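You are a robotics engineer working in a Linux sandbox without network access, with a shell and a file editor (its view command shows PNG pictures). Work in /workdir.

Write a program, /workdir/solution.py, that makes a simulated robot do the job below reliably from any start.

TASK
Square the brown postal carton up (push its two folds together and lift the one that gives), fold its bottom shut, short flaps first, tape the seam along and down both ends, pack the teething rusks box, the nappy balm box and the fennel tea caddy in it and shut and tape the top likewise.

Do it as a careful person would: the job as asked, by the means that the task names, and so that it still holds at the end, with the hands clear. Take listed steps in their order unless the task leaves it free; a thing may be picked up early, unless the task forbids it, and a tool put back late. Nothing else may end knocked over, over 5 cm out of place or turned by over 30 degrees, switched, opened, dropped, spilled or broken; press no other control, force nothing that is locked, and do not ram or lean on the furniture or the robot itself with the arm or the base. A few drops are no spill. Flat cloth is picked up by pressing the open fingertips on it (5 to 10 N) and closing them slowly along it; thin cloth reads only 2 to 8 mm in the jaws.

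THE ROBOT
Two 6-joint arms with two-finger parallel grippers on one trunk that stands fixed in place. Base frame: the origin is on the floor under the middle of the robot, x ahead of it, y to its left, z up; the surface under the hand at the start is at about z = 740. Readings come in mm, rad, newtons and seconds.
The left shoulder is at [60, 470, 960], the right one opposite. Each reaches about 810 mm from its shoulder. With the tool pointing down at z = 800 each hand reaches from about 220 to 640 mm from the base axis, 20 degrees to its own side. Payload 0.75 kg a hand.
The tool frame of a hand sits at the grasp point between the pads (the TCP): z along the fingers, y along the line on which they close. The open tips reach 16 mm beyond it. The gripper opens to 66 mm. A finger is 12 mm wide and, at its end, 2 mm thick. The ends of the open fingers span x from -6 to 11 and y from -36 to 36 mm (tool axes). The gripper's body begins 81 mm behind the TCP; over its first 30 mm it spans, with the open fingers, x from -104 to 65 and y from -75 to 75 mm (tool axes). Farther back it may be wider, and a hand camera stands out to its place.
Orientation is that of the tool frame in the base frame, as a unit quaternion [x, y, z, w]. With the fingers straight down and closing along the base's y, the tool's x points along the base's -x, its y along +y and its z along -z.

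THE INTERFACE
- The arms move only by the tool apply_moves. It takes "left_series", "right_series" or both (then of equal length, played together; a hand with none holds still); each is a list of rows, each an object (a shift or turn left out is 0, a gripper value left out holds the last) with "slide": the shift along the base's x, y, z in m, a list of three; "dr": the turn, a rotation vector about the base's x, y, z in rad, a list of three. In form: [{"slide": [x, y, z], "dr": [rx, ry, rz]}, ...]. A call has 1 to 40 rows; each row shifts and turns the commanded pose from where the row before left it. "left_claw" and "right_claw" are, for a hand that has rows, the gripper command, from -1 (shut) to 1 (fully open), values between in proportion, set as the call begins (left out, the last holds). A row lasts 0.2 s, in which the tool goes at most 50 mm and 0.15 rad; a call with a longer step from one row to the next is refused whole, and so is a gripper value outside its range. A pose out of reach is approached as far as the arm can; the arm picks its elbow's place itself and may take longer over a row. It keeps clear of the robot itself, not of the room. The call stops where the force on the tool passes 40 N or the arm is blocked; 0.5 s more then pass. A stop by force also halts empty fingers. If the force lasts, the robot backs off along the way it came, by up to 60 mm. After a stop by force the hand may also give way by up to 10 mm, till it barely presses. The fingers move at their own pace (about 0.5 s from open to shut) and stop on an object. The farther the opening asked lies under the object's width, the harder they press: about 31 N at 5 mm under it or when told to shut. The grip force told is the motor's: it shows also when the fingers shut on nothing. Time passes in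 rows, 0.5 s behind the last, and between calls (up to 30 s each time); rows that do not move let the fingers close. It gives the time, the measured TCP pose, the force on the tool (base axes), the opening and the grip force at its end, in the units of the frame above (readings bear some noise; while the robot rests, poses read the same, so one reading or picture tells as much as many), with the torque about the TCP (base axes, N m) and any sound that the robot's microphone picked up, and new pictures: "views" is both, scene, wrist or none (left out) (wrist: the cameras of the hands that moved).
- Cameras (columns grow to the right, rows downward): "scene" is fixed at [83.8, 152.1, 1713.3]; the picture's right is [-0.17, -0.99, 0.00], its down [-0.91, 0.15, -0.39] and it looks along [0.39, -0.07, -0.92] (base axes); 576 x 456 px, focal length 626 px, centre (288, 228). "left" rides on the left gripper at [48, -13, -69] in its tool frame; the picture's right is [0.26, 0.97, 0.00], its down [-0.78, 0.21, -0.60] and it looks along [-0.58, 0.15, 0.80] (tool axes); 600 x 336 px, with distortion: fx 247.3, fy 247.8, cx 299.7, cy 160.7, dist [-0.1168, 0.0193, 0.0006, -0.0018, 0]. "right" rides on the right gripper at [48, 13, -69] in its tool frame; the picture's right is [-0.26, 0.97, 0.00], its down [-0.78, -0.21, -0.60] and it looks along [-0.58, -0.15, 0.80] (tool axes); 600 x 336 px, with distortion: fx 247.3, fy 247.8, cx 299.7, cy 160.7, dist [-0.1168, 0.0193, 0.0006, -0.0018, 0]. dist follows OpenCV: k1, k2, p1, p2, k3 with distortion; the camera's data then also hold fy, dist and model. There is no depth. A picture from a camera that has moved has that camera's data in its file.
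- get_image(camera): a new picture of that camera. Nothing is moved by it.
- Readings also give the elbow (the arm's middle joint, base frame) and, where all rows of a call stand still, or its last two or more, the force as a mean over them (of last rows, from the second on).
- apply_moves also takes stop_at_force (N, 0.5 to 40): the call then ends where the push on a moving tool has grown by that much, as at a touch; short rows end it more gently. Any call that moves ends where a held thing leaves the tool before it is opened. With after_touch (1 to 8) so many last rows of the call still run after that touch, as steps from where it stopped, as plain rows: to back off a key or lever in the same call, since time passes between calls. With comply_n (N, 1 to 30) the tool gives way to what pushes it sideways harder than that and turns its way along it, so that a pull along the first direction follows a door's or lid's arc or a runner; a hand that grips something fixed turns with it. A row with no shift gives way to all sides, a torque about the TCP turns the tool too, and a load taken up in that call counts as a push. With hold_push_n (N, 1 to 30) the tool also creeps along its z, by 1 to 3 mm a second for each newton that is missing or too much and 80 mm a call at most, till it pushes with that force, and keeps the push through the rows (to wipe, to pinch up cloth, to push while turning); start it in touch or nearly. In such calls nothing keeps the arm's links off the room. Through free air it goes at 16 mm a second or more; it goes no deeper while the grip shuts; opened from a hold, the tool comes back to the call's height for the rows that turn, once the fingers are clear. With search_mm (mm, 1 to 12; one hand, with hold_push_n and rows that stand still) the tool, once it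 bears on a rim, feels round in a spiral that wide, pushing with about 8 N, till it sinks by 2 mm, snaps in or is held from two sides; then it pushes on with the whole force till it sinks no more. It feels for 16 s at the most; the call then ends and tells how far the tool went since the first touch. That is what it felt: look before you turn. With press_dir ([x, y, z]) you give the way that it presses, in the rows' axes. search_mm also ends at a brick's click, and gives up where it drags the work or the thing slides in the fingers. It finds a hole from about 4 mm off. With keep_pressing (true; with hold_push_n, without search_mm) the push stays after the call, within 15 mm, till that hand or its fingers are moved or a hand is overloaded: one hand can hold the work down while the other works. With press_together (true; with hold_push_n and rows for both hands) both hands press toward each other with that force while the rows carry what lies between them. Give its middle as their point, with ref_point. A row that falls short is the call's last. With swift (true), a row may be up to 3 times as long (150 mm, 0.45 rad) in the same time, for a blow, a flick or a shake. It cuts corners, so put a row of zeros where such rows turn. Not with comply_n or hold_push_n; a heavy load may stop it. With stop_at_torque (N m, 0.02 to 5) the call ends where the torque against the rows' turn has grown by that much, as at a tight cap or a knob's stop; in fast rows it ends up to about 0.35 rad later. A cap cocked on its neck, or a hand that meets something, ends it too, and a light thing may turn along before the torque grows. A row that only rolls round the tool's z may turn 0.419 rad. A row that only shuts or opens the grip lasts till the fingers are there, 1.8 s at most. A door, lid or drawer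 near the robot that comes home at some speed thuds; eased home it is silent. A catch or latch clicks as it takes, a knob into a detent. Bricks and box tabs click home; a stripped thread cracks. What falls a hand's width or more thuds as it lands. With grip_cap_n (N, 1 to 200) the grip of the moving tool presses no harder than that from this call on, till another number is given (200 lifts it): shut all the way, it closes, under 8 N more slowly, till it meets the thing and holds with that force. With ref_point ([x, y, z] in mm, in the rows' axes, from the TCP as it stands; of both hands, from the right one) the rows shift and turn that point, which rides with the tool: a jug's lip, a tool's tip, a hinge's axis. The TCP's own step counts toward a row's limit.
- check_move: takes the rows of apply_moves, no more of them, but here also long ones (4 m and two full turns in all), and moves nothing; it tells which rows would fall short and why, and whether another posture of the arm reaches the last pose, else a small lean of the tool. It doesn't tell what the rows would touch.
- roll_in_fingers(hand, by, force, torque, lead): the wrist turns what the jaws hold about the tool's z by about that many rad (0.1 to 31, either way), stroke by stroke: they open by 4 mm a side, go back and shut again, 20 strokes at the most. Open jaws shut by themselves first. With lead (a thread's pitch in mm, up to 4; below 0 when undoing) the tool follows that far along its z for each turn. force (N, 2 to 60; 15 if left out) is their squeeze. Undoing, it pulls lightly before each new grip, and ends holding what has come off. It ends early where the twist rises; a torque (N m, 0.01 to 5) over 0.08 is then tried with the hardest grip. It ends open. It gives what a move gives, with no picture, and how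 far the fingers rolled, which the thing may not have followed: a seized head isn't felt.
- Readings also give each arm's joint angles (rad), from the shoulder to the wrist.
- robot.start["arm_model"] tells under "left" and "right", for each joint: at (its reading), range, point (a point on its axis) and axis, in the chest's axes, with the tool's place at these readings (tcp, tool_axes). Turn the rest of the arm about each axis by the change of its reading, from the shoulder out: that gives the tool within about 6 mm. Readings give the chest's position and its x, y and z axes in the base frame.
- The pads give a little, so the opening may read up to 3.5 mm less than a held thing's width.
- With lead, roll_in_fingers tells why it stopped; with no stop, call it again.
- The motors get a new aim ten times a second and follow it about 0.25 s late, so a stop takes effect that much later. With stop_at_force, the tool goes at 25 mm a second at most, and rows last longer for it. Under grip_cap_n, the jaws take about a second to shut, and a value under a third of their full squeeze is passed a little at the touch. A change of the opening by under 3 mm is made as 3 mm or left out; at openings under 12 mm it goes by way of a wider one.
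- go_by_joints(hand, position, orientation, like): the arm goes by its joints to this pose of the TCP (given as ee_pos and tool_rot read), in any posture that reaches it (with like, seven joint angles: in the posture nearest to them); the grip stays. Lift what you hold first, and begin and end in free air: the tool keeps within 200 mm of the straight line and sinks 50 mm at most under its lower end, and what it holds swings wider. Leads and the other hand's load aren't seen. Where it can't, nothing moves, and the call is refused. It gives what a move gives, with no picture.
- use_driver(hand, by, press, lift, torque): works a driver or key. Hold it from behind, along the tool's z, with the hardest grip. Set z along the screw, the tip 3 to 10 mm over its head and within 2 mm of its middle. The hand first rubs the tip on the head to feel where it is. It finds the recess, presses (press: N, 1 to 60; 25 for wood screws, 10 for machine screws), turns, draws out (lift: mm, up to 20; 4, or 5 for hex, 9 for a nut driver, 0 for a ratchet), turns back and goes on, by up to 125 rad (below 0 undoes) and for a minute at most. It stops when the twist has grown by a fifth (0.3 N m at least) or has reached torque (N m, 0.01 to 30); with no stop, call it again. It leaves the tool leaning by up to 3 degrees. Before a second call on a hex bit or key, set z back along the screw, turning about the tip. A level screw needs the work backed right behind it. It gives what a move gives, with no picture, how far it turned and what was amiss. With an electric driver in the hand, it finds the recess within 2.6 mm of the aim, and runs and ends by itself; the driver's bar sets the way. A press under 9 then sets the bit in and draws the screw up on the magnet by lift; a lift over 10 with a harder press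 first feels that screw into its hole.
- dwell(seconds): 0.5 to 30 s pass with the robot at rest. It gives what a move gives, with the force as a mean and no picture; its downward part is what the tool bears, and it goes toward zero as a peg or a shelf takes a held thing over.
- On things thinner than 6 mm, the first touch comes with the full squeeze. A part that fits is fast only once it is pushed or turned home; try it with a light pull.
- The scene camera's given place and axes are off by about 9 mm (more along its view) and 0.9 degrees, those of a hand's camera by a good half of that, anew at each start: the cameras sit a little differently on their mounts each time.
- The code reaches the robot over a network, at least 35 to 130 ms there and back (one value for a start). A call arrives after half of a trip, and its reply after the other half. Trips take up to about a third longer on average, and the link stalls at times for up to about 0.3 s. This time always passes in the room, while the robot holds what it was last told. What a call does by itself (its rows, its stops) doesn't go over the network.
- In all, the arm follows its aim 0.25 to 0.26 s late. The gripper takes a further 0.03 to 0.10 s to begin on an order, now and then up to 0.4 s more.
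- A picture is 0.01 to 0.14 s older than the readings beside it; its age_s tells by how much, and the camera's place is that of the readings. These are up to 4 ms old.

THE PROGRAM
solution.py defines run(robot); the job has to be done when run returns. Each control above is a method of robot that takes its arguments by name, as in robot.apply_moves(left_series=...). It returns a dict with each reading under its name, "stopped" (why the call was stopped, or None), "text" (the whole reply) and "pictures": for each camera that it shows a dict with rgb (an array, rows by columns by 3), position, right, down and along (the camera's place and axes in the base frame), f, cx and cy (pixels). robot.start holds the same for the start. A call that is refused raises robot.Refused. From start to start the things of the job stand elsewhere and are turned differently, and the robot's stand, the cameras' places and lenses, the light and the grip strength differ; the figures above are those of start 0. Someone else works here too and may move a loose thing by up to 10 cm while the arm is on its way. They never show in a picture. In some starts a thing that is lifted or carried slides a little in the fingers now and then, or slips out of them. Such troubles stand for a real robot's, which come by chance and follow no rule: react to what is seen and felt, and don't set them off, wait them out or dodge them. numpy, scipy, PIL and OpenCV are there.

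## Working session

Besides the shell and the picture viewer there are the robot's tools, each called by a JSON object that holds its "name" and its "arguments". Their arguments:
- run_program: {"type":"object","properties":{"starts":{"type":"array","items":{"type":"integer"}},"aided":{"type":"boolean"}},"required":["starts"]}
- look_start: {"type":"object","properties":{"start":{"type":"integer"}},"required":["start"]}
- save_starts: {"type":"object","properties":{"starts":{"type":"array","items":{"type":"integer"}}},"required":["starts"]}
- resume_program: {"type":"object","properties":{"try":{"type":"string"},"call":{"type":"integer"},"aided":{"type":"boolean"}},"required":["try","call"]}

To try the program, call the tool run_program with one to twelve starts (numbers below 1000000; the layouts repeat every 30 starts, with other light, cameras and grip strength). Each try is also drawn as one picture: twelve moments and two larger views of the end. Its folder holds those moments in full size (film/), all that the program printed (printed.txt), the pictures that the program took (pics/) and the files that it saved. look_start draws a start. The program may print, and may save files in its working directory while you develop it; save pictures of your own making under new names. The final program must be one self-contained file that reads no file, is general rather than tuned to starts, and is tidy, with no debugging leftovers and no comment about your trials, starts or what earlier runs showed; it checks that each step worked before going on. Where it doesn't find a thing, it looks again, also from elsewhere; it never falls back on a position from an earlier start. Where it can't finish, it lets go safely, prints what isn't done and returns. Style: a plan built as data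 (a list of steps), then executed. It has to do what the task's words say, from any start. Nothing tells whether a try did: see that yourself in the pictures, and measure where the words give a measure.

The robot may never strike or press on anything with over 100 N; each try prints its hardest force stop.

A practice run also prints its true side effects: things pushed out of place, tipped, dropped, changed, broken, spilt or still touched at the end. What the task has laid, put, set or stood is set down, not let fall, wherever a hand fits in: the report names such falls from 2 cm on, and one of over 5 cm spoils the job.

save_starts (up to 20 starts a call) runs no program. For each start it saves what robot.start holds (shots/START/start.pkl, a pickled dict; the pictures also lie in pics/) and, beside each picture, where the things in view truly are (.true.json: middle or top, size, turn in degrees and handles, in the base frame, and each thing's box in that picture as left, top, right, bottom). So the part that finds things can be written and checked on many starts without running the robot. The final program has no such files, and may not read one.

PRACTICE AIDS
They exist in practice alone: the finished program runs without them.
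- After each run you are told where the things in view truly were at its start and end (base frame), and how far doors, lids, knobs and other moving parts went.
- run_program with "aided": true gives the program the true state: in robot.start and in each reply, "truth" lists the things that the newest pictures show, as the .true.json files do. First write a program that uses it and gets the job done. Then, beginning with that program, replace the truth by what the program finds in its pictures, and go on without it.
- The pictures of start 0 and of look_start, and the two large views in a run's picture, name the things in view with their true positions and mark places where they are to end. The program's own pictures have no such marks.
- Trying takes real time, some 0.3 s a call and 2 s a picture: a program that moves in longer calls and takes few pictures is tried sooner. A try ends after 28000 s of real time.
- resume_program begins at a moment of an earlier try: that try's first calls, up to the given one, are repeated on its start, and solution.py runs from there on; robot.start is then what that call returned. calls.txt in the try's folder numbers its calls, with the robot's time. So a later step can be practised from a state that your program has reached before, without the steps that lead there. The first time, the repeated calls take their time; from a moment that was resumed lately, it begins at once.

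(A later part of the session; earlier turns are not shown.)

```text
truly, at the start (base frame, mm): brown postal carton middle [446.0, 0.0, 742.0], turned -89.0 degrees; teething rusks box middle [556.0, 310.0, 779.0], turned -95.0 degrees; brown postal carton inside top [401.0, -1.0, 828.0], turned -89.0 degrees; nappy balm box middle [382.0, 325.0, 761.0], turned -91.0 degrees; fennel tea caddy middle [469.0, 317.0, 780.0], turned -95.0 degrees; cream goods tray middle [471.0, 317.0, 747.0], turned -95.0 degrees; brown postal carton back bottom flap middle [356.0, -172.0, 752.0], turned to 0.0 degrees (shut 90.0, open 0.0); brown postal carton front bottom flap middle [352.0, -2.0, 742.0], turned to 0.0 degrees (shut 90.0, open 0.0); brown postal carton left bottom flap middle [355.0, 33.0, 749.0], turned to 0.0 degrees (shut 90.0, open 0.0); brown postal carton back wall middle [450.0, -170.0, 752.0], turned to 178.0 degrees (shut 90.0, open 0.0); brown postal carton left wall middle [445.0, 35.0, 749.0], turned to 2.0 degrees (shut 90.0, open 0.0); brown postal carton back top flap middle [544.0, -167.0, 752.0], turned to 0.0 degrees (shut 90.0, open 0.0); brown postal carton front top flap middle [540.0, 3.0, 742.0], turned to 0.0 degrees (shut 90.0, open 0.0); brown postal carton left top flap middle [535.0, 38.0, 749.0], turned to 0.0 degrees (shut 90.0, open 0.0)
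truly, at the end (base frame, mm): brown postal carton middle [370.0, 18.0, 792.0], turned 13.0 degrees; cream goods tray middle [471.0, 317.0, 747.0], turned -95.0 degrees; brown postal carton back wall middle [408.0, -152.0, 792.0], turned to 89.8 degrees (shut 90.0, open 0.0); brown postal carton back top flap middle [398.0, -109.0, 843.0], turned to 89.9 degrees (shut 90.0, open 0.0); brown postal carton left top flap middle [312.0, -84.0, 839.0], turned to 90.0 degrees (shut 90.0, open 0.0); red tape gun middle [541.0, -412.0, 769.0], turned 14.0 degrees; brown postal carton left wall middle [270.0, -94.0, 792.0], turned to 90.2 degrees (shut 90.0, open 0.0); brown postal carton front top flap middle [380.0, -24.0, 843.0], turned to 90.3 degrees (shut 90.0, open 0.0); brown postal carton right top flap middle [466.0, -49.0, 835.0], turned to 95.1 degrees (shut 90.0, open 0.0); brown postal carton right wall middle [508.0, -40.0, 792.0], turned to 90.2 degrees (shut 90.0, open 0.0)
truly, parts that move: brown postal carton back bottom flap turns from 90 (shut) to 0 (open) degrees: 0 at the start, -32.7 to 90.8 on the way, 90.1 at the end; brown postal carton front bottom flap turns from 90 (shut) to 0 (open) degrees: 0 at the start, -33 to 90.8 on the way, 90 at the end; brown postal carton left bottom flap turns from 90 (shut) to 0 (open) degrees: 0 at the start, -1.7 to 156.8 on the way, 89.8 at the end; brown postal carton back wall turns from 90 (shut) to 0 (open) degrees: 178 at the start, 45.9 to 178 on the way, 89.8 at the end; brown postal carton left wall turns from 90 (shut) to 0 (open) degrees: 2 at the start, 2 to 134.1 on the way, 90.2 at the end; brown postal carton back top flap turns from 90 (shut) to 0 (open) degrees: 0 at the start, -51.2 to 90.4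 on the way, 89.9 at the end; brown postal carton front top flap turns from 90 (shut) to 0 (open) degrees: 0 at the start, -50.2 to 90.3 on the way, 90.3 at the end; brown postal carton left top flap turns from 90 (shut) to 0 (open) degrees: 0 at the start, 0 to 93.2 on the way, 90 at the end
The carton is packed and taped.

start 156: the program ran to its end; ended at 1139 s after 589 calls; force stops 0; side effects: none; picture: runs/108_start156/film.png
truly, at the start (base frame, mm): brown postal carton middle [406.0, -2.0, 742.0], turned -76.0 degrees; teething rusks box middle [555.0, 277.0, 779.0], turned -92.0 degrees; brown postal carton inside top [363.0, -13.0, 828.0], turned -76.0 degrees; nappy balm box middle [380.0, 282.0, 761.0], turned -88.0 degrees; fennel tea caddy middle [468.0, 279.0, 780.0], turned -92.0 degrees; brown postal carton left bottom flap middle [310.0, 10.0, 749.0], turned to 0.0 degrees (shut 90.0, open 0.0); brown postal carton front bottom flap middle [315.0, -25.0, 742.0], turned to 0.0 degrees (shut 90.0, open 0.0); brown postal carton left wall middle [398.0, 32.0, 749.0], turned to 2.0 degrees (shut 90.0, open 0.0); brown postal carton back bottom flap middle [356.0, -190.0, 752.0], turned to 0.0 degrees (shut 90.0, open 0.0); brown postal carton back wall middle [447.0, -167.0, 752.0], turned to 178.0 degrees (shut 90.0, open 0.0); brown postal carton left top flap middle [485.0, 53.0, 749.0], turned to 0.0 degrees (shut 90.0, open 0.0); brown postal carton front top flap middle [497.0, 20.0, 742.0], turned to 0.0 degrees (shut 90.0, open 0.0); brown postal carton back top flap middle [538.0, -145.0, 752.0], turned to 0.0 degrees (shut 90.0, open 0.0); cream goods tray middle [470.0, 279.0, 747.0], turned -92.0 degrees
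truly, at the end (base frame, mm): brown postal carton middle [359.0, 18.0, 792.0], turned 13.0 degrees; red tape gun middle [460.0, -405.0, 769.0], turned -17.0 degrees; cream goods tray middle [470.0, 279.0, 747.0], turned -92.0 degrees; brown postal carton back wall middle [405.0, -149.0, 792.0], turned to 92.2 degrees (shut 90.0, open 0.0); brown postal carton back top flap middle [395.0, -107.0, 843.0], turned to 89.9 degrees (shut 90.0, open 0.0); brown postal carton left top flap middle [305.0, -82.0, 839.0], turned to 90.0 degrees (shut 90.0, open 0.0); brown postal carton left wall middle [263.0, -94.0, 792.0], turned to 87.8 degrees (shut 90.0, open 0.0); brown postal carton front top flap middle [369.0, -24.0, 843.0], turned to 90.3 degrees (shut 90.0, open 0.0); brown postal carton right top flap middle [459.0, -48.0, 836.0], turned to 94.3 degrees (shut 90.0, open 0.0); brown postal carton right wall middle [500.0, -37.0, 792.0], turned to 87.8 degrees (shut 90.0, open 0.0)
truly, parts that move: brown postal carton left bottom flap turns from 90 (shut) to 0 (open) degrees: 0 at the start, -0.5 to 156.9 on the way, 89.8 at the end; brown postal carton front bottom flap turns from 90 (shut) to 0 (open) degrees: 0 at the start, -32.2 to 90.4 on the way, 90 at the end; brown postal carton left wall turns from 90 (shut) to 0 (open) degrees: 2 at the start, 2 to 131.5 on the way, 87.8 at the end; brown postal carton back bottom flap turns from 90 (shut) to 0 (open) degrees: 0 at the start, -33.2 to 90.5 on the way, 90 at the end; brown postal carton back wall turns from 90 (shut) to 0 (open) degrees: 178 at the start, 48.5 to 178 on the way, 92.2 at the end; brown postal carton left top flap turns from 90 (shut) to 0 (open) degrees: 0 at the start, -0.8 to 93.9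 on the way, 90 at the end; brown postal carton front top flap turns from 90 (shut) to 0 (open) degrees: 0 at the start, -50.8 to 90.3 on the way, 90.3 at the end; brown postal carton back top flap turns from 90 (shut) to 0 (open) degrees: 0 at the start, -51.4 to 90.4 on the way, 89.9 at the end
The carton is packed and taped.

start 157: the program ran to its end; ended at 1154 s after 616 calls; force stops 0; side effects: none; picture: runs/108_start157/film.png
truly, at the start (base frame, mm): brown postal carton middle [397.0, 63.0, 742.0], turned -88.0 degrees; teething rusks box middle [491.0, 322.0, 779.0], turned -88.0 degrees; brown postal carton inside top [353.0, 61.0, 828.0], turned -88.0 degrees; nappy balm box middle [316.0, 317.0, 761.0], turned -84.0 degrees; fennel tea caddy middle [404.0, 319.0, 780.0], turned -88.0 degrees; brown postal carton front bottom flap middle [303.0, 59.0, 742.0], turned to 0.0 degrees (shut 90.0, open 0.0); brown postal carton left bottom flap middle [306.0, 95.0, 749.0], turned to 0.0 degrees (shut 90.0, open 0.0); brown postal carton left wall middle [396.0, 98.0, 749.0], turned to 2.0 degrees (shut 90.0, open 0.0); brown postal carton back bottom flap middle [310.0, -110.0, 752.0], turned to 0.0 degrees (shut 90.0, open 0.0); brown postal carton back wall middle [403.0, -107.0, 752.0], turned to 178.0 degrees (shut 90.0, open 0.0); cream goods tray middle [406.0, 320.0, 747.0], turned -88.0 degrees; brown postal carton left top flap middle [486.0, 101.0, 749.0], turned to 0.0 degrees (shut 90.0, open 0.0); brown postal carton front top flap middle [491.0, 66.0, 742.0], turned to 0.0 degrees (shut 90.0, open 0.0); brown postal carton back top flap middle [497.0, -104.0, 752.0], turned to 0.0 degrees (shut 90.0, open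 0.0)
truly, at the end (base frame, mm): brown postal carton middle [365.0, 19.0, 792.0], turned 13.0 degrees; cream goods tray middle [406.0, 320.0, 747.0], turned -88.0 degrees; red tape gun middle [483.0, -429.0, 769.0], turned -10.0 degrees; brown postal carton back wall middle [409.0, -149.0, 792.0], turned to 92.0 degrees (shut 90.0, open 0.0); brown postal carton back top flap middle [399.0, -107.0, 843.0], turned to 89.9 degrees (shut 90.0, open 0.0); brown postal carton left top flap middle [310.0, -81.0, 839.0], turned to 90.0 degrees (shut 90.0, open 0.0); brown postal carton left wall middle [268.0, -92.0, 792.0], turned to 88.0 degrees (shut 90.0, open 0.0); brown postal carton front top flap middle [374.0, -23.0, 843.0], turned to 90.3 degrees (shut 90.0, open 0.0); brown postal carton right top flap middle [464.0, -49.0, 836.0], turned to 93.9 degrees (shut 90.0, open 0.0); brown postal carton right wall middle [506.0, -38.0, 792.0], turned to 88.0 degrees (shut 90.0, open 0.0)
truly, parts that move: brown postal carton front bottom flap turns from 90 (shut) to 0 (open) degrees: 0 at the start, -31.6 to 90.5 on the way, 90 at the end; brown postal carton left bottom flap turns from 90 (shut) to 0 (open) degrees: 0 at the start, -1.6 to 157.9 on the way, 89.8 at the end; brown postal carton left wall turns from 90 (shut) to 0 (open) degrees: 2 at the start, 2 to 134.7 on the way, 88 at the end; brown postal carton back bottom flap turns from 90 (shut) to 0 (open) degrees: 0 at the start, -32.7 to 90.5 on the way, 90 at the end; brown postal carton back wall turns from 90 (shut) to 0 (open) degrees: 178 at the start, 45.3 to 178 on the way, 92 at the end; brown postal carton left top flap turns from 90 (shut) to 0 (open) degrees: 0 at the start, 0 to 93.9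 on the way, 90 at the end; brown postal carton front top flap turns from 90 (shut) to 0 (open) degrees: 0 at the start, -51.3 to 90.3 on the way, 90.3 at the end; brown postal carton back top flap turns from 90 (shut) to 0 (open) degrees: 0 at the start, -50.2 to 90.4 on the way, 89.9 at the end
The carton is packed and taped.

start 158: the program ran to its end; ended at 872 s after 448 calls; force stops 0; side effects: none; picture: runs/108_start158/film.png
truly, at the start (base frame, mm): brown postal carton middle [434.0, 19.0, 742.0], turned -74.0 degrees; teething rusks box middle [552.0, 276.0, 779.0], turned -96.0 degrees; brown postal carton inside top [391.0, 6.0, 828.0], turned -74.0 degrees; nappy balm box middle [378.0, 293.0, 761.0], turned -92.0 degrees; fennel tea caddy middle [465.0, 284.0, 780.0], turned -96.0 degrees; brown postal carton back bottom flap middle [392.0, -171.0, 752.0], turned to 0.0 degrees (shut 90.0, open 0.0); brown postal carton front bottom flap middle [344.0, -8.0, 742.0], turned to 0.0 degrees (shut 90.0, open 0.0); brown postal carton left bottom flap middle [338.0, 27.0, 749.0], turned to 0.0 degrees (shut 90.0, open 0.0); cream goods tray middle [467.0, 284.0, 747.0], turned -96.0 degrees; brown postal carton back wall middle [482.0, -144.0, 752.0], turned to 178.0 degrees (shut 90.0, open 0.0); brown postal carton left wall middle [424.0, 52.0, 749.0], turned to 2.0 degrees (shut 90.0, open 0.0); brown postal carton back top flap middle [572.0, -118.0, 752.0], turned to 0.0 degrees (shut 90.0, open 0.0); brown postal carton front top flap middle [524.0, 45.0, 742.0], turned to 0.0 degrees (shut 90.0, open 0.0); brown postal carton left top flap middle [510.0, 78.0, 749.0], turned to 0.0 degrees (shut 90.0, open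 0.0); red tape gun middle [405.0, -388.0, 769.0], turned 32.0 degrees; postal carton leaflet middle [758.0, -88.0, 873.0], turned -80.0 degrees
truly, at the end (base frame, mm): brown postal carton middle [374.0, 10.0, 876.0], turned -169.0 degrees; teething rusks box middle [552.0, 276.0, 779.0], turned -96.0 degrees; brown postal carton inside top [391.0, -75.0, 921.0], turned -169.0 degrees; nappy balm box middle [378.0, 293.0, 761.0], turned -92.0 degrees; fennel tea caddy middle [465.0, 284.0, 780.0], turned -96.0 degrees; brown postal carton back bottom flap middle [392.0, -120.0, 927.0], turned to 90.4 degrees (shut 90.0, open 0.0); brown postal carton back wall middle [401.0, -162.0, 876.0], turned to 92.3 degrees (shut 90.0, open 0.0); brown postal carton right bottom flap middle [310.0, -93.0, 919.0], turned to 95.9 degrees (shut 90.0, open 0.0); brown postal carton front bottom flap middle [382.0, -33.0, 927.0], turned to 90.4 degrees (shut 90.0, open 0.0); brown postal carton right wall middle [268.0, -99.0, 876.0], turned to 87.7 degrees (shut 90.0, open 0.0); brown postal carton left bottom flap middle [465.0, -60.0, 918.0], turned to 96.6 degrees (shut 90.0, open 0.0); brown postal carton back top flap middle [400.0, -161.0, 783.0], turned to 1.7 degrees (shut 90.0, open 0.0); brown postal carton front top flap middle [374.0, 10.0, 783.0], turned to -0.9 degrees (shut 90.0, open 0.0); brown postal carton left wall middle [507.0, -53.0, 876.0], turned to 87.7 degrees (shut 90.0, open 0.0); brown postal carton right top flap middle [268.0, -99.0, 787.0], turned to 0.0 degrees (shut 90.0, open 0.0); cream goods tray middle [467.0, 284.0, 747.0], turned -96.0 degrees
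truly, parts that move: brown postal carton back bottom flap turns from 90 (shut) to 0 (open) degrees: 0 at the start, -34 to 90.5 on the way, 90.4 at the end; brown postal carton front bottom flap turns from 90 (shut) to 0 (open) degrees: 0 at the start, -32.2 to 90.5 on the way, 90.4 at the end; brown postal carton left bottom flap turns from 90 (shut) to 0 (open) degrees: 0 at the start, 0 to 158.5 on the way, 96.6 at the end; brown postal carton back wall turns from 90 (shut) to 0 (open) degrees: 178 at the start, 48.8 to 178 on the way, 92.3 at the end; brown postal carton left wall turns from 90 (shut) to 0 (open) degrees: 2 at the start, 2 to 131.2 on the way, 87.7 at the end; brown postal carton back top flap turns from 90 (shut) to 0 (open) degrees: 0 at the start, -0.8 to 2.3 on the way, 1.7 at the end; brown postal carton front top flap turns from 90 (shut) to 0 (open) degrees: 0 at the start, -1.3 to 2.2 on the way, -0.9 at the end; brown postal carton left top flap turns from 90 (shut) to 0 (open) degrees: 0 at the start, 0 to 0 on the way, -0 at the end
Trying to tape the bottom: stopped in row 16 (right hand): the held thing left the tool; the commanded pose is now the measured one.
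Trying to tape the bottom: the tape gun isn't to be seen.
Trying to tape the bottom: the tape gun isn't to be seen.
Trying to tape the bottom: the tape gun isn't to be seen.
Not done: tape the bottom; tip the carton over; set it on its bottom; pack the teething rusks box; pack the nappy balm box; pack the fennel tea caddy; turn the carton for its short flaps; fold the short top flaps; turn the seam toward the gun; fold the long top flaps; hold the top shut; tape the top; see that the tape gun is in its place; take the hands away

start 159: the program ran to its end; ended at 1176 s after 579 calls; force stops 0; side effects: none; picture: runs/108_start159/film.png
truly, at the start (base frame, mm): brown postal carton middle [406.0, 2.0, 742.0], turned -69.0 degrees; teething rusks box middle [574.0, 266.0, 779.0], turned -96.0 degrees; brown postal carton inside top [364.0, -14.0, 828.0], turned -69.0 degrees; nappy balm box middle [400.0, 284.0, 761.0], turned -92.0 degrees; fennel tea caddy middle [488.0, 275.0, 780.0], turned -96.0 degrees; cream goods tray middle [490.0, 275.0, 747.0], turned -96.0 degrees; brown postal carton left bottom flap middle [309.0, 3.0, 749.0], turned to 0.0 degrees (shut 90.0, open 0.0); brown postal carton front bottom flap middle [318.0, -31.0, 742.0], turned to 0.0 degrees (shut 90.0, open 0.0); brown postal carton left wall middle [393.0, 35.0, 749.0], turned to 2.0 degrees (shut 90.0, open 0.0); brown postal carton left top flap middle [477.0, 67.0, 749.0], turned to 0.0 degrees (shut 90.0, open 0.0); brown postal carton back bottom flap middle [378.0, -190.0, 752.0], turned to 0.0 degrees (shut 90.0, open 0.0); brown postal carton front top flap middle [493.0, 36.0, 742.0], turned to 0.0 degrees (shut 90.0, open 0.0); brown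 postal carton back wall middle [466.0, -157.0, 752.0], turned to 178.0 degrees (shut 90.0, open 0.0); brown postal carton back top flap middle [554.0, -123.0, 752.0], turned to 0.0 degrees (shut 90.0, open 0.0)
truly, at the end (base frame, mm): brown postal carton middle [361.0, 18.0, 792.0], turned 12.0 degrees; brown postal carton back wall middle [403.0, -151.0, 792.0], turned to 92.1 degrees (shut 90.0, open 0.0); brown postal carton back top flap middle [394.0, -109.0, 843.0], turned to 89.9 degrees (shut 90.0, open 0.0); cream goods tray middle [490.0, 275.0, 747.0], turned -96.0 degrees; brown postal carton left top flap middle [305.0, -82.0, 839.0], turned to 90.0 degrees (shut 90.0, open 0.0); brown postal carton left wall middle [263.0, -92.0, 792.0], turned to 87.9 degrees (shut 90.0, open 0.0); red tape gun middle [564.0, -389.0, 769.0], turned 22.0 degrees; brown postal carton front top flap middle [370.0, -25.0, 843.0], turned to 90.3 degrees (shut 90.0, open 0.0); brown postal carton right top flap middle [459.0, -51.0, 834.0], turned to 97.1 degrees (shut 90.0, open 0.0); brown postal carton right wall middle [501.0, -41.0, 792.0], turned to 87.9 degrees (shut 90.0, open 0.0)
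truly, parts that move: brown postal carton left bottom flap turns from 90 (shut) to 0 (open) degrees: 0 at the start, -0.4 to 157 on the way, 89.8 at the end; brown postal carton front bottom flap turns from 90 (shut) to 0 (open) degrees: 0 at the start, -32.2 to 90.4 on the way, 90 at the end; brown postal carton left wall turns from 90 (shut) to 0 (open) degrees: 2 at the start, 2 to 133.8 on the way, 87.9 at the end; brown postal carton left top flap turns from 90 (shut) to 0 (open) degrees: 0 at the start, 0 to 93.5 on the way, 90 at the end; brown postal carton back bottom flap turns from 90 (shut) to 0 (open) degrees: 0 at the start, -33.1 to 90.4 on the way, 90.1 at the end; brown postal carton front top flap turns from 90 (shut) to 0 (open) degrees: 0 at the start, -51.7 to 90.3 on the way, 90.3 at the end; brown postal carton back wall turns from 90 (shut) to 0 (open) degrees: 178 at the start, 46.2 to 178 on the way, 92.1 at the end; brown postal carton back top flap turns from 90 (shut) to 0 (open) degrees: 0 at the start, -51.4 to 90.4 on the way, 89.9 at the end
The carton is packed and taped.

start 160: the program ran to its end; ended at 1102 s after 591 calls; force stops 0; side effects: none; picture: runs/108_start160/film.png
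truly, at the start (base frame, mm): brown postal carton middle [418.0, 31.0, 742.0], turned -75.0 degrees; teething rusks box middle [473.0, 301.0, 779.0], turned -91.0 degrees; brown postal carton inside top [375.0, 19.0, 828.0], turned -75.0 degrees; nappy balm box middle [298.0, 304.0, 761.0], turned -87.0 degrees; fennel tea caddy middle [386.0, 302.0, 780.0], turned -91.0 degrees; brown postal carton left bottom flap middle [322.0, 41.0, 749.0], turned to 0.0 degrees (shut 90.0, open 0.0); brown postal carton front bottom flap middle [328.0, 6.0, 742.0], turned to 0.0 degrees (shut 90.0, open 0.0); brown postal carton back bottom flap middle [372.0, -158.0, 752.0], turned to 0.0 degrees (shut 90.0, open 0.0); brown postal carton left wall middle [409.0, 65.0, 749.0], turned to 2.0 degrees (shut 90.0, open 0.0); cream goods tray middle [388.0, 302.0, 747.0], turned -91.0 degrees; brown postal carton back wall middle [463.0, -133.0, 752.0], turned to 178.0 degrees (shut 90.0, open 0.0); brown postal carton left top flap middle [496.0, 88.0, 749.0], turned to 0.0 degrees (shut 90.0, open 0.0); brown postal carton front top flap middle [509.0, 55.0, 742.0], turned to 0.0 degrees (shut 90.0, open 0.0); brown postal carton back top flap middle [553.0, -109.0, 752.0], turned to 0.0 degrees (shut 90.0, open 0.0)
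truly, at the end (base frame, mm): brown postal carton middle [361.0, 14.0, 792.0], turned 14.0 degrees; cream goods tray middle [388.0, 302.0, 747.0], turned -91.0 degrees; red tape gun middle [461.0, -375.0, 769.0], turned -7.0 degrees; brown postal carton back wall middle [407.0, -154.0, 792.0], turned to 92.2 degrees (shut 90.0, open 0.0); brown postal carton back top flap middle [397.0, -112.0, 843.0], turned to 89.9 degrees (shut 90.0, open 0.0); brown postal carton left top flap middle [307.0, -87.0, 839.0], turned to 90.0 degrees (shut 90.0, open 0.0); brown postal carton left wall middle [266.0, -99.0, 792.0], turned to 87.8 degrees (shut 90.0, open 0.0); brown postal carton front top flap middle [371.0, -28.0, 843.0], turned to 90.3 degrees (shut 90.0, open 0.0); brown postal carton right top flap middle [461.0, -53.0, 834.0], turned to 96.4 degrees (shut 90.0, open 0.0); brown postal carton right wall middle [502.0, -41.0, 792.0], turned to 87.8 degrees (shut 90.0, open 0.0)
truly, parts that move: brown postal carton left bottom flap turns from 90 (shut) to 0 (open) degrees: 0 at the start, 0 to 156.4 on the way, 89.8 at the end; brown postal carton front bottom flap turns from 90 (shut) to 0 (open) degrees: 0 at the start, -33.3 to 90.4 on the way, 90 at the end; brown postal carton back bottom flap turns from 90 (shut) to 0 (open) degrees: 0 at the start, -33.1 to 90.4 on the way, 90 at the end; brown postal carton left wall turns from 90 (shut) to 0 (open) degrees: 2 at the start, 2 to 131 on the way, 87.8 at the end; brown postal carton back wall turns from 90 (shut) to 0 (open) degrees: 178 at the start, 49 to 178 on the way, 92.2 at the end; brown postal carton left top flap turns from 90 (shut) to 0 (open) degrees: 0 at the start, -0.8 to 92.3 on the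 way, 90 at the end; brown postal carton front top flap turns from 90 (shut) to 0 (open) degrees: 0 at the start, -48.6 to 90.3 on the way, 90.3 at the end; brown postal carton back top flap turns from 90 (shut) to 0 (open) degrees: 0 at the start, -51.3 to 90.3 on the way, 89.9 at the end
The carton is packed and taped.

start 161: the program ran to its end; ended at 1139 s after 590 calls; force stops 0; side effects: none; picture: runs/108_start161/film.png
truly, at the start (base frame, mm): teething rusks box middle [513.0, 284.0, 779.0], turned -95.0 degrees; brown postal carton inside top [407.0, 29.0, 828.0], turned -108.0 degrees; nappy balm box middle [339.0, 300.0, 761.0], turned -91.0 degrees; fennel tea caddy middle [426.0, 292.0, 780.0], turned -95.0 degrees; brown postal carton back bottom flap middle [308.0, -118.0, 752.0], turned to 0.0 degrees (shut 90.0, open 0.0); brown postal carton front bottom flap middle [361.0, 44.0, 742.0], turned to 0.0 degrees (shut 90.0, open 0.0); brown postal carton left bottom flap middle [375.0, 76.0, 749.0], turned to 0.0 degrees (shut 90.0, open 0.0); brown postal carton back wall middle [397.0, -147.0, 752.0], turned to 178.0 degrees (shut 90.0, open 0.0); brown postal carton left wall middle [461.0, 48.0, 749.0], turned to 2.0 degrees (shut 90.0, open 0.0); cream goods tray middle [428.0, 292.0, 747.0], turned -95.0 degrees; brown postal carton back top flap middle [486.0, -176.0, 752.0], turned to 0.0 degrees (shut 90.0, open 0.0); brown postal carton left top flap middle [546.0, 20.0, 749.0], turned to 0.0 degrees (shut 90.0, open 0.0); brown postal carton front top flap middle [539.0, -15.0, 742.0], turned to 0.0 degrees (shut 90.0, open 0.0)
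truly, at the end (base frame, mm): red tape gun middle [426.0, -433.0, 769.0], turned -14.0 degrees; cream goods tray middle [428.0, 292.0, 747.0], turned -95.0 degrees; brown postal carton back wall middle [404.0, -155.0, 792.0], turned to 90.1 degrees (shut 90.0, open 0.0); brown postal carton back top flap middle [394.0, -113.0, 843.0], turned to 89.9 degrees (shut 90.0, open 0.0); brown postal carton left top flap middle [308.0, -88.0, 839.0], turned to 90.0 degrees (shut 90.0, open 0.0); brown postal carton left wall middle [266.0, -98.0, 792.0], turned to 89.9 degrees (shut 90.0, open 0.0); brown postal carton front top flap middle [375.0, -28.0, 843.0], turned to 90.3 degrees (shut 90.0, open 0.0); brown postal carton right top flap middle [461.0, -53.0, 835.0], turned to 95.9 degrees (shut 90.0, open 0.0); brown postal carton right wall middle [503.0, -43.0, 792.0], turned to 89.9 degrees (shut 90.0, open 0.0)
truly, parts that move: brown postal carton back bottom flap turns from 90 (shut) to 0 (open) degrees: 0 at the start, -32.6 to 90.9 on the way, 90 at the end; brown postal carton front bottom flap turns from 90 (shut) to 0 (open) degrees: 0 at the start, -33.3 to 91 on the way, 90.1 at the end; brown postal carton left bottom flap turns from 90 (shut) to 0 (open) degrees: 0 at the start, -0.5 to 156.8 on the way, 89.8 at the end; brown postal carton back wall turns from 90 (shut) to 0 (open) degrees: 178 at the start, 45 to 178 on the way, 90.1 at the end; brown postal carton left wall turns from 90 (shut) to 0 (open) degrees: 2 at the start, 2 to 135 on the way, 89.9 at the end; brown postal carton back top flap turns from 90 (shut) to 0 (open) degrees: 0 at the start, -51.5 to 90.4 on the way, 89.9 at the end; brown postal carton left top flap turns from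 90 (shut) to 0 (open) degrees: 0 at the start, 0 to 94.2 on the way, 90 at the end; brown postal carton front top flap turns from 90 (shut) to 0 (open) degrees: 0 at the start, -48.7 to 90.3 on the way, 90.3 at the end
The carton is packed and taped.

start 162: the program ran to its end; ended at 1121 s after 586 calls; force stops 0; side effects: none; picture: runs/108_start162/film.png
truly, at the start (base frame, mm): brown postal carton middle [459.0, 12.0, 742.0], turned -97.0 degrees; teething rusks box middle [496.0, 339.0, 779.0], turned -68.0 degrees; brown postal carton inside top [415.0, 18.0, 828.0], turned -97.0 degrees; nappy balm box middle [334.0, 275.0, 761.0], turned -64.0 degrees; fennel tea caddy middle [416.0, 307.0, 780.0], turned -68.0 degrees; cream goods tray middle [417.0, 308.0, 747.0], turned -68.0 degrees; brown postal carton front bottom flap middle [366.0, 23.0, 742.0], turned to 0.0 degrees (shut 90.0, open 0.0); brown postal carton left bottom flap middle [374.0, 58.0, 749.0], turned to 0.0 degrees (shut 90.0, open 0.0); brown postal carton back bottom flap middle [346.0, -145.0, 752.0], turned to 0.0 degrees (shut 90.0, open 0.0); brown postal carton left wall middle [463.0, 47.0, 749.0], turned to 2.0 degrees (shut 90.0, open 0.0); brown postal carton back wall middle [439.0, -156.0, 752.0], turned to 178.0 degrees (shut 90.0, open 0.0); brown postal carton left top flap middle [553.0, 36.0, 749.0], turned to 0.0 degrees (shut 90.0, open 0.0); brown postal carton front top flap middle [552.0, 1.0, 742.0], turned to 0.0 degrees (shut 90.0, open 0.0); brown postal carton back top flap middle [532.0, -168.0, 752.0], turned to 0.0 degrees (shut 90.0, open 0.0)
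truly, at the end (base frame, mm): brown postal carton middle [357.0, 15.0, 792.0], turned 12.0 degrees; red tape gun middle [403.0, -389.0, 769.0], turned 12.0 degrees; cream goods tray middle [417.0, 308.0, 747.0], turned -68.0 degrees; brown postal carton back wall middle [399.0, -153.0, 792.0], turned to 92.2 degrees (shut 90.0, open 0.0); brown postal carton back top flap middle [390.0, -111.0, 843.0], turned to 89.9 degrees (shut 90.0, open 0.0); brown postal carton left top flap middle [301.0, -84.0, 839.0], turned to 90.0 degrees (shut 90.0, open 0.0); brown postal carton left wall middle [259.0, -95.0, 792.0], turned to 87.8 degrees (shut 90.0, open 0.0); brown postal carton front top flap middle [366.0, -27.0, 843.0], turned to 90.3 degrees (shut 90.0, open 0.0); brown postal carton right top flap middle [456.0, -54.0, 836.0], turned to 94.4 degrees (shut 90.0, open 0.0); brown postal carton right wall middle [498.0, -44.0, 792.0], turned to 87.8 degrees (shut 90.0, open 0.0)
truly, parts that move: brown postal carton front bottom flap turns from 90 (shut) to 0 (open) degrees: 0 at the start, -32.2 to 90.4 on the way, 90 at the end; brown postal carton left bottom flap turns from 90 (shut) to 0 (open) degrees: 0 at the start, -1 to 156.9 on the way, 89.8 at the end; brown postal carton back bottom flap turns from 90 (shut) to 0 (open) degrees: 0 at the start, -32 to 90.4 on the way, 90.1 at the end; brown postal carton left wall turns from 90 (shut) to 0 (open) degrees: 2 at the start, 2 to 129.4 on the way, 87.8 at the end; brown postal carton back wall turns from 90 (shut) to 0 (open) degrees: 178 at the start, 50.6 to 178 on the way, 92.2 at the end; brown postal carton left top flap turns from 90 (shut) to 0 (open) degrees: 0 at the start, -0.5 to 93.4 on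 the way, 90 at the end; brown postal carton front top flap turns from 90 (shut) to 0 (open) degrees: 0 at the start, -51 to 90.3 on the way, 90.3 at the end; brown postal carton back top flap turns from 90 (shut) to 0 (open) degrees: 0 at the start, -50.2 to 90.4 on the way, 89.9 at the end
The carton is packed and taped.

start 163: the program ran to its end; ended at 1143 s after 592 calls; force stops 0; side effects: none; picture: runs/108_start163/film.png
truly, at the start (base frame, mm): brown postal carton middle [353.0, 1.0, 742.0], turned -85.0 degrees; teething rusks box middle [510.0, 250.0, 779.0], turned -99.0 degrees; brown postal carton inside top [309.0, -3.0, 828.0], turned -85.0 degrees; nappy balm box middle [337.0, 277.0, 761.0], turned -95.0 degrees; fennel tea caddy middle [424.0, 264.0, 780.0], turned -99.0 degrees; brown postal carton front bottom flap middle [260.0, -8.0, 742.0], turned to 0.0 degrees (shut 90.0, open 0.0); brown postal carton left bottom flap middle [261.0, 28.0, 749.0], turned to 0.0 degrees (shut 90.0, open 0.0); brown postal carton back bottom flap middle [275.0, -177.0, 752.0], turned to 0.0 degrees (shut 90.0, open 0.0); brown postal carton left wall middle [350.0, 36.0, 749.0], turned to 2.0 degrees (shut 90.0, open 0.0); brown postal carton back wall middle [368.0, -169.0, 752.0], turned to 178.0 degrees (shut 90.0, open 0.0); brown postal carton left top flap middle [440.0, 43.0, 749.0], turned to 0.0 degrees (shut 90.0, open 0.0); brown postal carton front top flap middle [447.0, 9.0, 742.0], turned to 0.0 degrees (shut 90.0, open 0.0); brown postal carton back top flap middle [462.0, -160.0, 752.0], turned to 0.0 degrees (shut 90.0, open 0.0); cream goods tray middle [426.0, 263.0, 747.0], turned -99.0 degrees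; red tape gun middle [357.0, -369.0, 769.0], turned 15.0 degrees
truly, at the end (base frame, mm): brown postal carton middle [364.0, 19.0, 792.0], turned 12.0 degrees; red tape gun middle [365.0, -366.0, 769.0], turned 14.0 degrees; cream goods tray middle [426.0, 263.0, 747.0], turned -99.0 degrees; brown postal carton back wall middle [408.0, -149.0, 792.0], turned to 92.3 degrees (shut 90.0, open 0.0); brown postal carton back top flap middle [399.0, -107.0, 843.0], turned to 90.0 degrees (shut 90.0, open 0.0); brown postal carton left top flap middle [309.0, -81.0, 839.0], turned to 90.0 degrees (shut 90.0, open 0.0); brown postal carton left wall middle [267.0, -92.0, 792.0], turned to 87.7 degrees (shut 90.0, open 0.0); brown postal carton front top flap middle [373.0, -23.0, 843.0], turned to 90.3 degrees (shut 90.0, open 0.0); brown postal carton right top flap middle [463.0, -50.0, 835.0], turned to 95.4 degrees (shut 90.0, open 0.0); brown postal carton right wall middle [505.0, -39.0, 792.0], turned to 87.7 degrees (shut 90.0, open 0.0)
truly, parts that move: brown postal carton front bottom flap turns from 90 (shut) to 0 (open) degrees: 0 at the start, -30.8 to 90.5 on the way, 90.1 at the end; brown postal carton left bottom flap turns from 90 (shut) to 0 (open) degrees: 0 at the start, -0.1 to 158.6 on the way, 89.8 at the end; brown postal carton back bottom flap turns from 90 (shut) to 0 (open) degrees: 0 at the start, -33 to 90.4 on the way, 90.1 at the end; brown postal carton left wall turns from 90 (shut) to 0 (open) degrees: 2 at the start, 2 to 131.1 on the way, 87.7 at the end; brown postal carton back wall turns from 90 (shut) to 0 (open) degrees: 178 at the start, 48.9 to 178 on the way, 92.3 at the end; brown postal carton left top flap turns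 from 90 (shut) to 0 (open) degrees: 0 at the start, -1.2 to 91.6 on the way, 90 at the end; brown postal carton front top flap turns from 90 (shut) to 0 (open) degrees: 0 at the start, -51 to 90.3 on the way, 90.3 at the end; brown postal carton back top flap turns from 90 (shut) to 0 (open) degrees: 0 at the start, -52 to 90.4 on the way, 90 at the end
The carton is packed and taped.
```

```bash
cd /workdir && grep -n -A200 "===== 9 tape_seam" runs/108_start158/log.txt | cut -c1-170 | head -75; ls runs/108_start158/pics | tail -60 | tr '\n' ' '
```

```text
33:===== 9 tape_seam call 151 t343
34-154 tape gun [405 -388 32] err [0.1 2.7 0.2]
35-157 tape gun [405 -388 32] err [-0.3 2. 0.3]
36-159 tape gun [405 -388 32] err [-1. 1.5 0.4]
37-161 tape gun [405 -388 32] err [-1.3 1.6 0.4]
38-168 T [160 50 56] (0, 0) > [163 -105 53] p57 e [1 1 2] M0.2 w22 D509
39-172 T [160 40 56] > [157 3 38] p57 e [1 -1 2] M0.2 w22 D512
40-176 T [158 -44 58] > [159 -2 -46] p58 e [-1 0 1] M0.2 w22 D487
41-180 T [150 -46 58] > [148 -4 -47] p59 e [0 1 2] M0.2 w22 D478
42-184 T [135 -46 77] (-3, 0) > [136 -4 -47] p77 e [0 0 1] M-0.9 w22 D543 rip
43-188 T [135 -28 77] (-5.5, 0) > [134 -4 -30] p77 e [1 -1 1] M-1.0 w24 D553 rip
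44-192 T [135 -6 75] (-5.5, 0) > [135 -4 -9] p75 e [0 0 1] M-0.8 w24 D553 rip
45-196 T [132 20 66] > [136 3 16] p66 e [1 0 1] M0.2 w22 D517
46-200 T [108 20 66] > [112 1 19] p66 e [1 -1 1] M0.2 w22 D498
47-204 T [102 11 66] (-1.5, -8) > [98 1 10] p65 e [0 1 0] M-0.8 w22 D492 rip
48-208 T [78 11 66] (-1.5, -8) > [76 -1 10] p66 e [-1 -1 0] M-0.6 w22 D471 rip
49-215 T [48 11 66] (-1.5, -8) > [45 -3 10] p66 e [0 0 0] M-0.6 w22 D445 rip
50-219 T [18 11 66] (-1.5, -8) > [16 2 10] p66 e [-1 -2 1] M-0.5 w22 D420 rip, rip
51-223 T [-12 11 66] (-1.5, -8) > [-15 2 10] p66 e [-1 -3 1] M-0.5 w22 D396 rip
52-227 T [-42 11 66] (-1.5, -8) > [-44 0 10] p66 e [0 0 1] M-0.5 w22 D371 rip, rip
53-231 T [-72 11 66] (-1.5, -8) > [-71 0 10] p65 e [0 0 0] M-0.6 w22 D349 rip
54-235 T [-102 11 66] (-1.5, -8) > [-102 2 10] p65 e [-1 -2 0] M-0.6 w22 D329 rip, rip
55-239 T [-109 11 66] (-1.5, -8) > [-110 0 10] p65 e [-1 0 1] M-0.6 w22 D323
56-244 T [-143 8 28] > [-141 0 7] p28 e [1 -1 3] M0.2 w22 D181
57-248 T [-142 -11 28] > [-143 4 -12] p28 e [2 -1 3] M0.3 w22 D173
58-252 T [-135 -11 28] (6, 0) > [-136 -4 -16] p29 e [3 -1 6] M0.9 w22 D171 rip
59-256 T [-135 -24 28] (7.5, -1) > [-137 -4 -34] p30 e [3 0 5] M0.9 w23 D168 rip
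60-260 T [-135 -37 28] (9.0, -1) > [-134 -4 -47] p30 e [0 0 2] M1.0 w23 D163 rip
61-264 T [-157 6 38] > [-181 2 -14] p46 e [0 3 2] M0.3 w23 D212
62-265 HEARD snap
63-268 T [-165 60 45] > [-191 -3 42] p53 e [1 4 2] M0.2 w23 D268 snap
64-272 T [-100 85 60] (0, 0) > [-132 -200 71] p69 e [1 2 2] M0.1 w23 D343
65-275 STOP stopped in row 16 (right hand): the held thing left the tool; the commanded pose is now th
66-TROUBLE stopped in row 16 (right hand): the held thing left the tool; the commanded pose is now the measured one
67-286 carton 3 inverted [384 -72 11 92 90 90 96 97] err [-1. 0.5 -0.1] [0 -1 -1 -4 -5] 4.1s
68-289 carton 3 inverted [384 -72 11 92 90 90 96 97] err [-0.6 1.4 -0.1] [0 -1 -1 -4 -5] 3.4s
69-292 carton 3 inverted [384 -72 11 92 90 90 96 97] err [-0.3 2. -0.1] [0 -1 -1 -4 -5] 3.5s
70-295 carton 3 inverted [384 -72 11 92 90 90 96 97] err [0.1 2.4 -0.1] [0 -1 -1 -4 -5] 3.2s
71-298 carton 3 inverted [384 -72 11 92 90 90 96 97] err [0.4 2.8 -0.1] [0 -1 -1 -4 -5] 3.2s
72-===== 7 fold_bottom_long_flaps call 298 t549
73-303 carton 3 inverted [384 -72 11 92 90 90 96 97] err [-0.4 2.1 -0.2] [0 -1 -1 -4 -5] 0.7s
74-===== 8 hold_shut call 305 t587
75-316 carton 2 inverted [384 -72 11 92 90 90 96 97] err [0. 1. -0.4] [-1 0 0 -4 -5] 2.1s
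76:===== 9 tape_seam call 316 t617
77-319 tape gun [333 -563 136] UNSEEN
78-321 tape gun [333 -563 136] UNSEEN
79-323 tape gun [333 -563 136] UNSEEN
80-325 tape gun [333 -563 136] UNSEEN
81-TROUBLE the tape gun isn't to be seen
82-336 carton 3 inverted [385 -75 11 92 90 90 96 97] err [-0.1 3.8 -0.3] [0 0 0 -4 -5] 4.3s
83-339 carton 3 inverted [385 -75 11 92 90 90 96 97] err [0.1 4.2 -0.2] [0 0 0 -4 -5] 3.4s
84-342 carton 3 inverted [385 -75 11 92 90 90 96 97] err [0.4 4.6 -0.2] [0 0 0 -4 -5] 3.4s
85-345 carton 3 inverted [385 -75 11 92 90 90 96 97] err [0.6 4.8 -0.3] [0 0 0 -4 -5] 3.3s
86-348 carton 3 inverted [385 -75 11 92 90 90 96 97] err [0.9 4.9 -0.3] [0 0 0 -4 -5] 3.3s
87-===== 7 fold_bottom_long_flaps call 348 t650
88-353 carton 3 inverted [385 -75 11 92 90 90 96 97] err [-0. 2.6 -0.3] [0 0 0 -4 -5] 0.7s
89-===== 8 hold_shut call 355 t688
90-366 carton 2 inverted [385 -74 11 92 90 90 96 97] err [0.5 1.2 -0.5] [-1 0 0 -4 -5] 2.2s
91:===== 9 tape_seam call 366 t718
92-369 tape gun [333 -563 136] UNSEEN
93-371 tape gun [333 -563 136] UNSEEN
94-373 tape gun [333 -563 136] UNSEEN
95-375 tape gun [333 -563 136] UNSEEN
96-TROUBLE the tape gun isn't to be seen
97-386 carton 3 inverted [386 -76 11 92 90 90 96 97] err [0.7 3.5 -0.3] [0 0 0 -4 -5] 4.5s
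98-389 carton 3 inverted [386 -76 11 92 90 90 96 97] err [0.8 3.9 -0.3] [0 0 0 -4 -5] 3.4s
99-392 carton 3 inverted [386 -76 11 92 90 90 96 97] err [1. 4.1 -0.3] [0 0 0 -4 -5] 3.5s
100-395 carton 3 inverted [386 -76 11 92 90 90 96 97] err [1.2 4.2 -0.3] [0 0 0 -4 -5] 3.3s
101-398 carton 3 inverted [386 -76 11 92 90 90 96 97] err [1.5 4.3 -0.3] [0 0 0 -4 -5] 3.5s
102-===== 7 fold_bottom_long_flaps call 398 t751
103-403 carton 3 inverted [386 -76 11 92 90 90 96 97] err [0.5 2. -0.3] [0 0 0 -4 -5] 0.8s
104-===== 8 hold_shut call 405 t790
105-416 carton 2 inverted [386 -75 11 92 90 90 96 97] err [1. 0.4 -0.4] [-1 0 0 -4 -5] 2.3s
106:===== 9 tape_seam call 416 t820
107-419 tape gun [333 -563 136] UNSEEN
417_scene.json 417_scene.png 418_left.json 418_left.png 419_right.json 419_right.png 420_scene.json 420_scene.png 421_left.json 421_left.png 422_right.json 422_right.png 425_scene.json 425_scene.png 426_left.json 426_left.png 427_right.json 427_right.png 439_scene.json 439_scene.png 440_left.json 440_left.png 443_right.json 443_right.png 445_right.json 445_right.png 447_right.json 447_right.png 449_right.json 449_right.png 458_scene.json 458_scene.png 459_left.json 459_left.png 460_right.json 460_right.png 461_scene.json 461_scene.png 462_left.json 462_left.png 463_right.json 463_right.png 464_scene.json 464_scene.png 465_left.json 465_left.png 466_right.json 466_right.png 467_scene.json 467_scene.png 468_left.json 468_left.png 469_right.json 469_right.png 470_scene.json 470_scene.png 471_left.json 471_left.png 472_right.json 472_right.png 
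```

View /workdir/runs/108_start158/film.png

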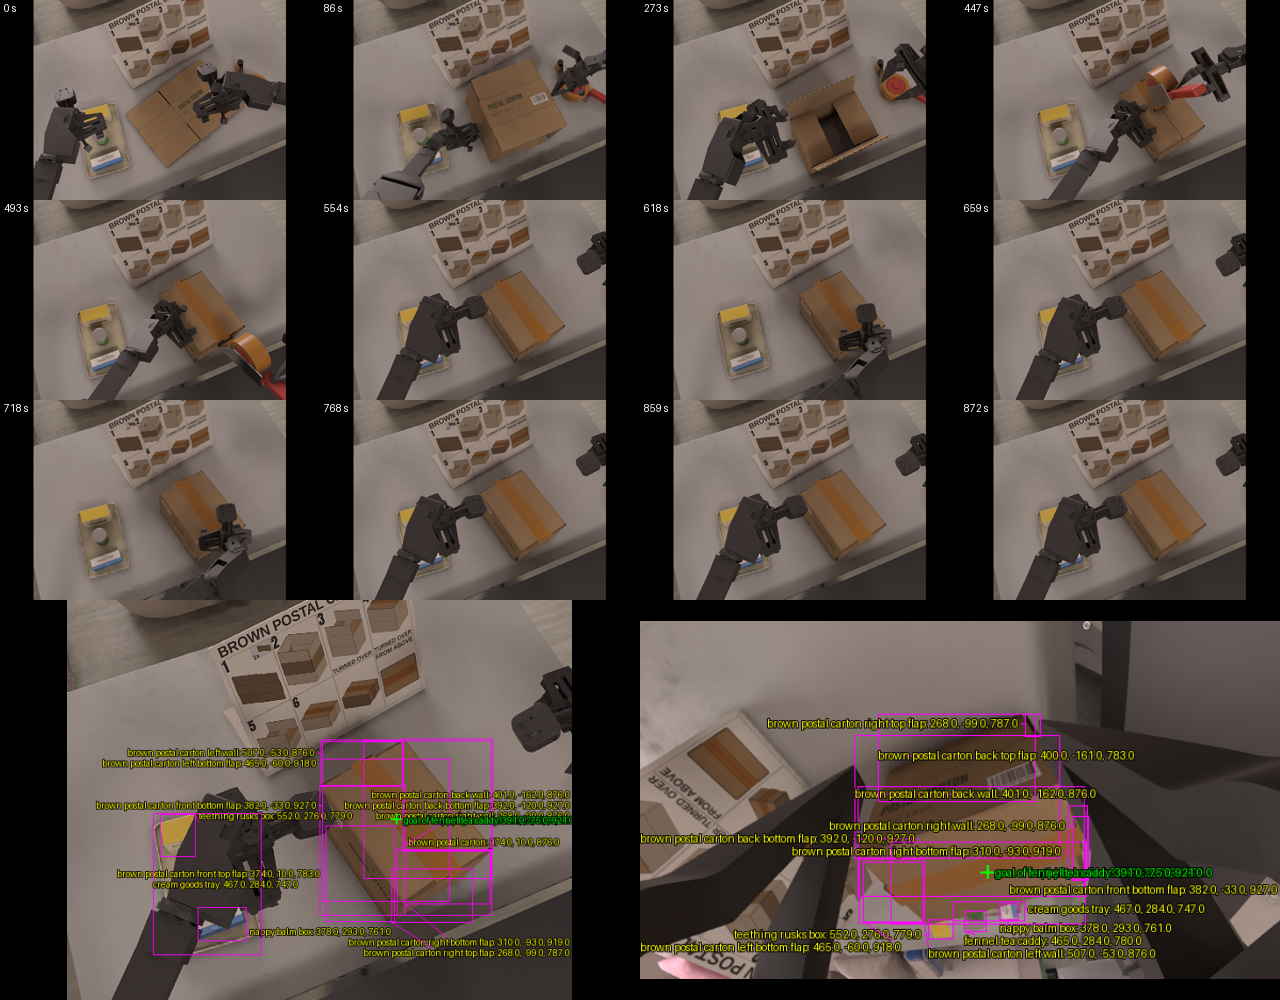

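```bash
cd /workdir && for r in 105_start135 108_start158; do echo == $r; grep -n -B6 -A3 "STOP" runs/$r/log.txt | cut -c1-150 | head -14; done; awk '$1>=262 && $1<=284' runs/108_start158/moves.txt; grep -n "^27[3-9] \|^ *27[3-9]" runs/108_start158/calls.txt | cut -c1-260; cat runs/106_start135/log.txt | tail -30 | cut -c1-160
```

```text
== 105_start135
57-254 T [-135 -24 28] (7.5, -1) > [-136 -5 -40] p32 e [3 -2 4] M0.8 w24 D172 rip
58-258 T [-135 -31 28] (9.0, -1) > [-135 -6 -51] p33 e [2 -1 4] M1.0 w24 D172 rip
59-262 T [-157 6 38] > [-186 4 -19] p48 e [4 3 5] M0.3 w24 D217
60-263 HEARD snap
61-266 T [-165 60 45] > [-197 -3 38] p56 e [5 5 4] M0.3 w24 D269 snap
62-270 T [-100 85 60] (0, 0) > [-135 -202 72] p71 e [1 3 3] M0.1 w24 D343
63:273 STOP stopped in row 16 (right hand): the held thing left the tool; the commanded pose is now th
64-TROUBLE stopped in row 16 (right hand): the held thing left the tool; the commanded pose is now the measured one
65-284 carton 3 inverted [387 -68 11 91 91 90 96 99] err [-9.1 -3.2 -0.4] [0 -1 -1 -4 -7] 3.3s
66-287 carton 3 inverted [387 -68 11 91 91 90 96 99] err [-9. -2.6 -0.3] [0 -1 -1 -4 -7] 2.7s
== 108_start158
8-33 carton 1 lying [322 18 -91 2 0 0 0 0] err [0. 1. 0.2] [0 0 0 0 0] 0.3s
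9-===== 2 square_up call 33 t38
10-38 carton 3 lying [322 18 -91 2 0 0 0 0] err [-0.2 1.9 0.3] [0 0 0 0 0] 0.8s
11-55 span 408.8
12-57 span 402.1
13-58 span 392.9
14:72 STOP stopped in row 9 (right hand): the held thing left the tool; the commanded pose is now the
15-78 carton 1 lying [414 -47 -89 86 0 0 0 0] err [-0.5 1.6 -0.6] [1 0 0 0 0] 0.5s
16-===== 3 stand_up call 78 t179
17-!! joints right [321 -200 985] [45 -16 135 -2 15 46] [52 -17 136 -40 17 85]
--
59-256 T [-135 -24 28] (7.5, -1) > [-137 -4 -34] p30 e [3 0 5] M0.9 w23 D168 rip
60-260 T [-135 -37 28] (9.0, -1) > [-134 -4 -47] p30 e [0 0 2] M1.0 w23 D163 rip
61-264 T [-157 6 38] > [-181 2 -14] p46 e [0 3 2] M0.3 w23 D212
265 r [109 -109 1141] e[0.9 -0.9 4.2] 0.7 F[-1 2 -10] w23.2
269 r [252 -284 1187] e[1. -0.4 3.2] 1.0 F[-6 1 -9] w23.2
273 l [366 -19 933] e[0.1 -0.5 0.8] 0.2 F[2 -1 -5] w65.9
274 l [344 92 1044] e[-0.7 -1.3 0. ] 0.2 F[7 -8 0] w65.9
279 l [343 92 1048] e[-1.2 -0.4 4.8] 0.9 F[4 -5 0] w65.9
279 r [416 -406 1030] e[0.1 -0.1 0.3] 0.1 F[-2 0 0] w0.0
280 l [343 92 1049] e[-1.2 -0.4 5.5] 1.0 F[5 -5 -1] w65.9
280 r [416 -406 1030] e[0.3 -0.1 0.5] 0.2 F[4 -2 0] w40.0
281 l [341 116 1094] e[1.6 -1.3 9.6] 1.3 F[2 -3 -4] w65.9
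281 r [417 -445 1092] e[1. -0. 4.6] 0.7 F[0 1 -5] w40.0
282 l [341 118 1092] e[1.3 0.2 8. ] 1.1 F[5 -3 0] w65.9
282 r [417 -445 1092] e[0.9 -0.1 4.6] 0.8 F[2 0 -3] w65.9
283 l [360 190 1046] e[0.1 0. 1.7] 0.4 F[-3 3 0] w65.9
283 r [361 -291 1045] e[0.9 -0.8 1.1] 0.7 F[1 0 -5] w65.9
273:273 523.7 s apply_moves
274:274 526.5 s apply_moves
275:275 531.1 s apply_moves
276:276 532.6 s dwell
277:277 534.2 s dwell
278:278 535.8 s dwell
279:279 536.8 s apply_movescat: runs/106_start135/log.txt: No such file or directory
```

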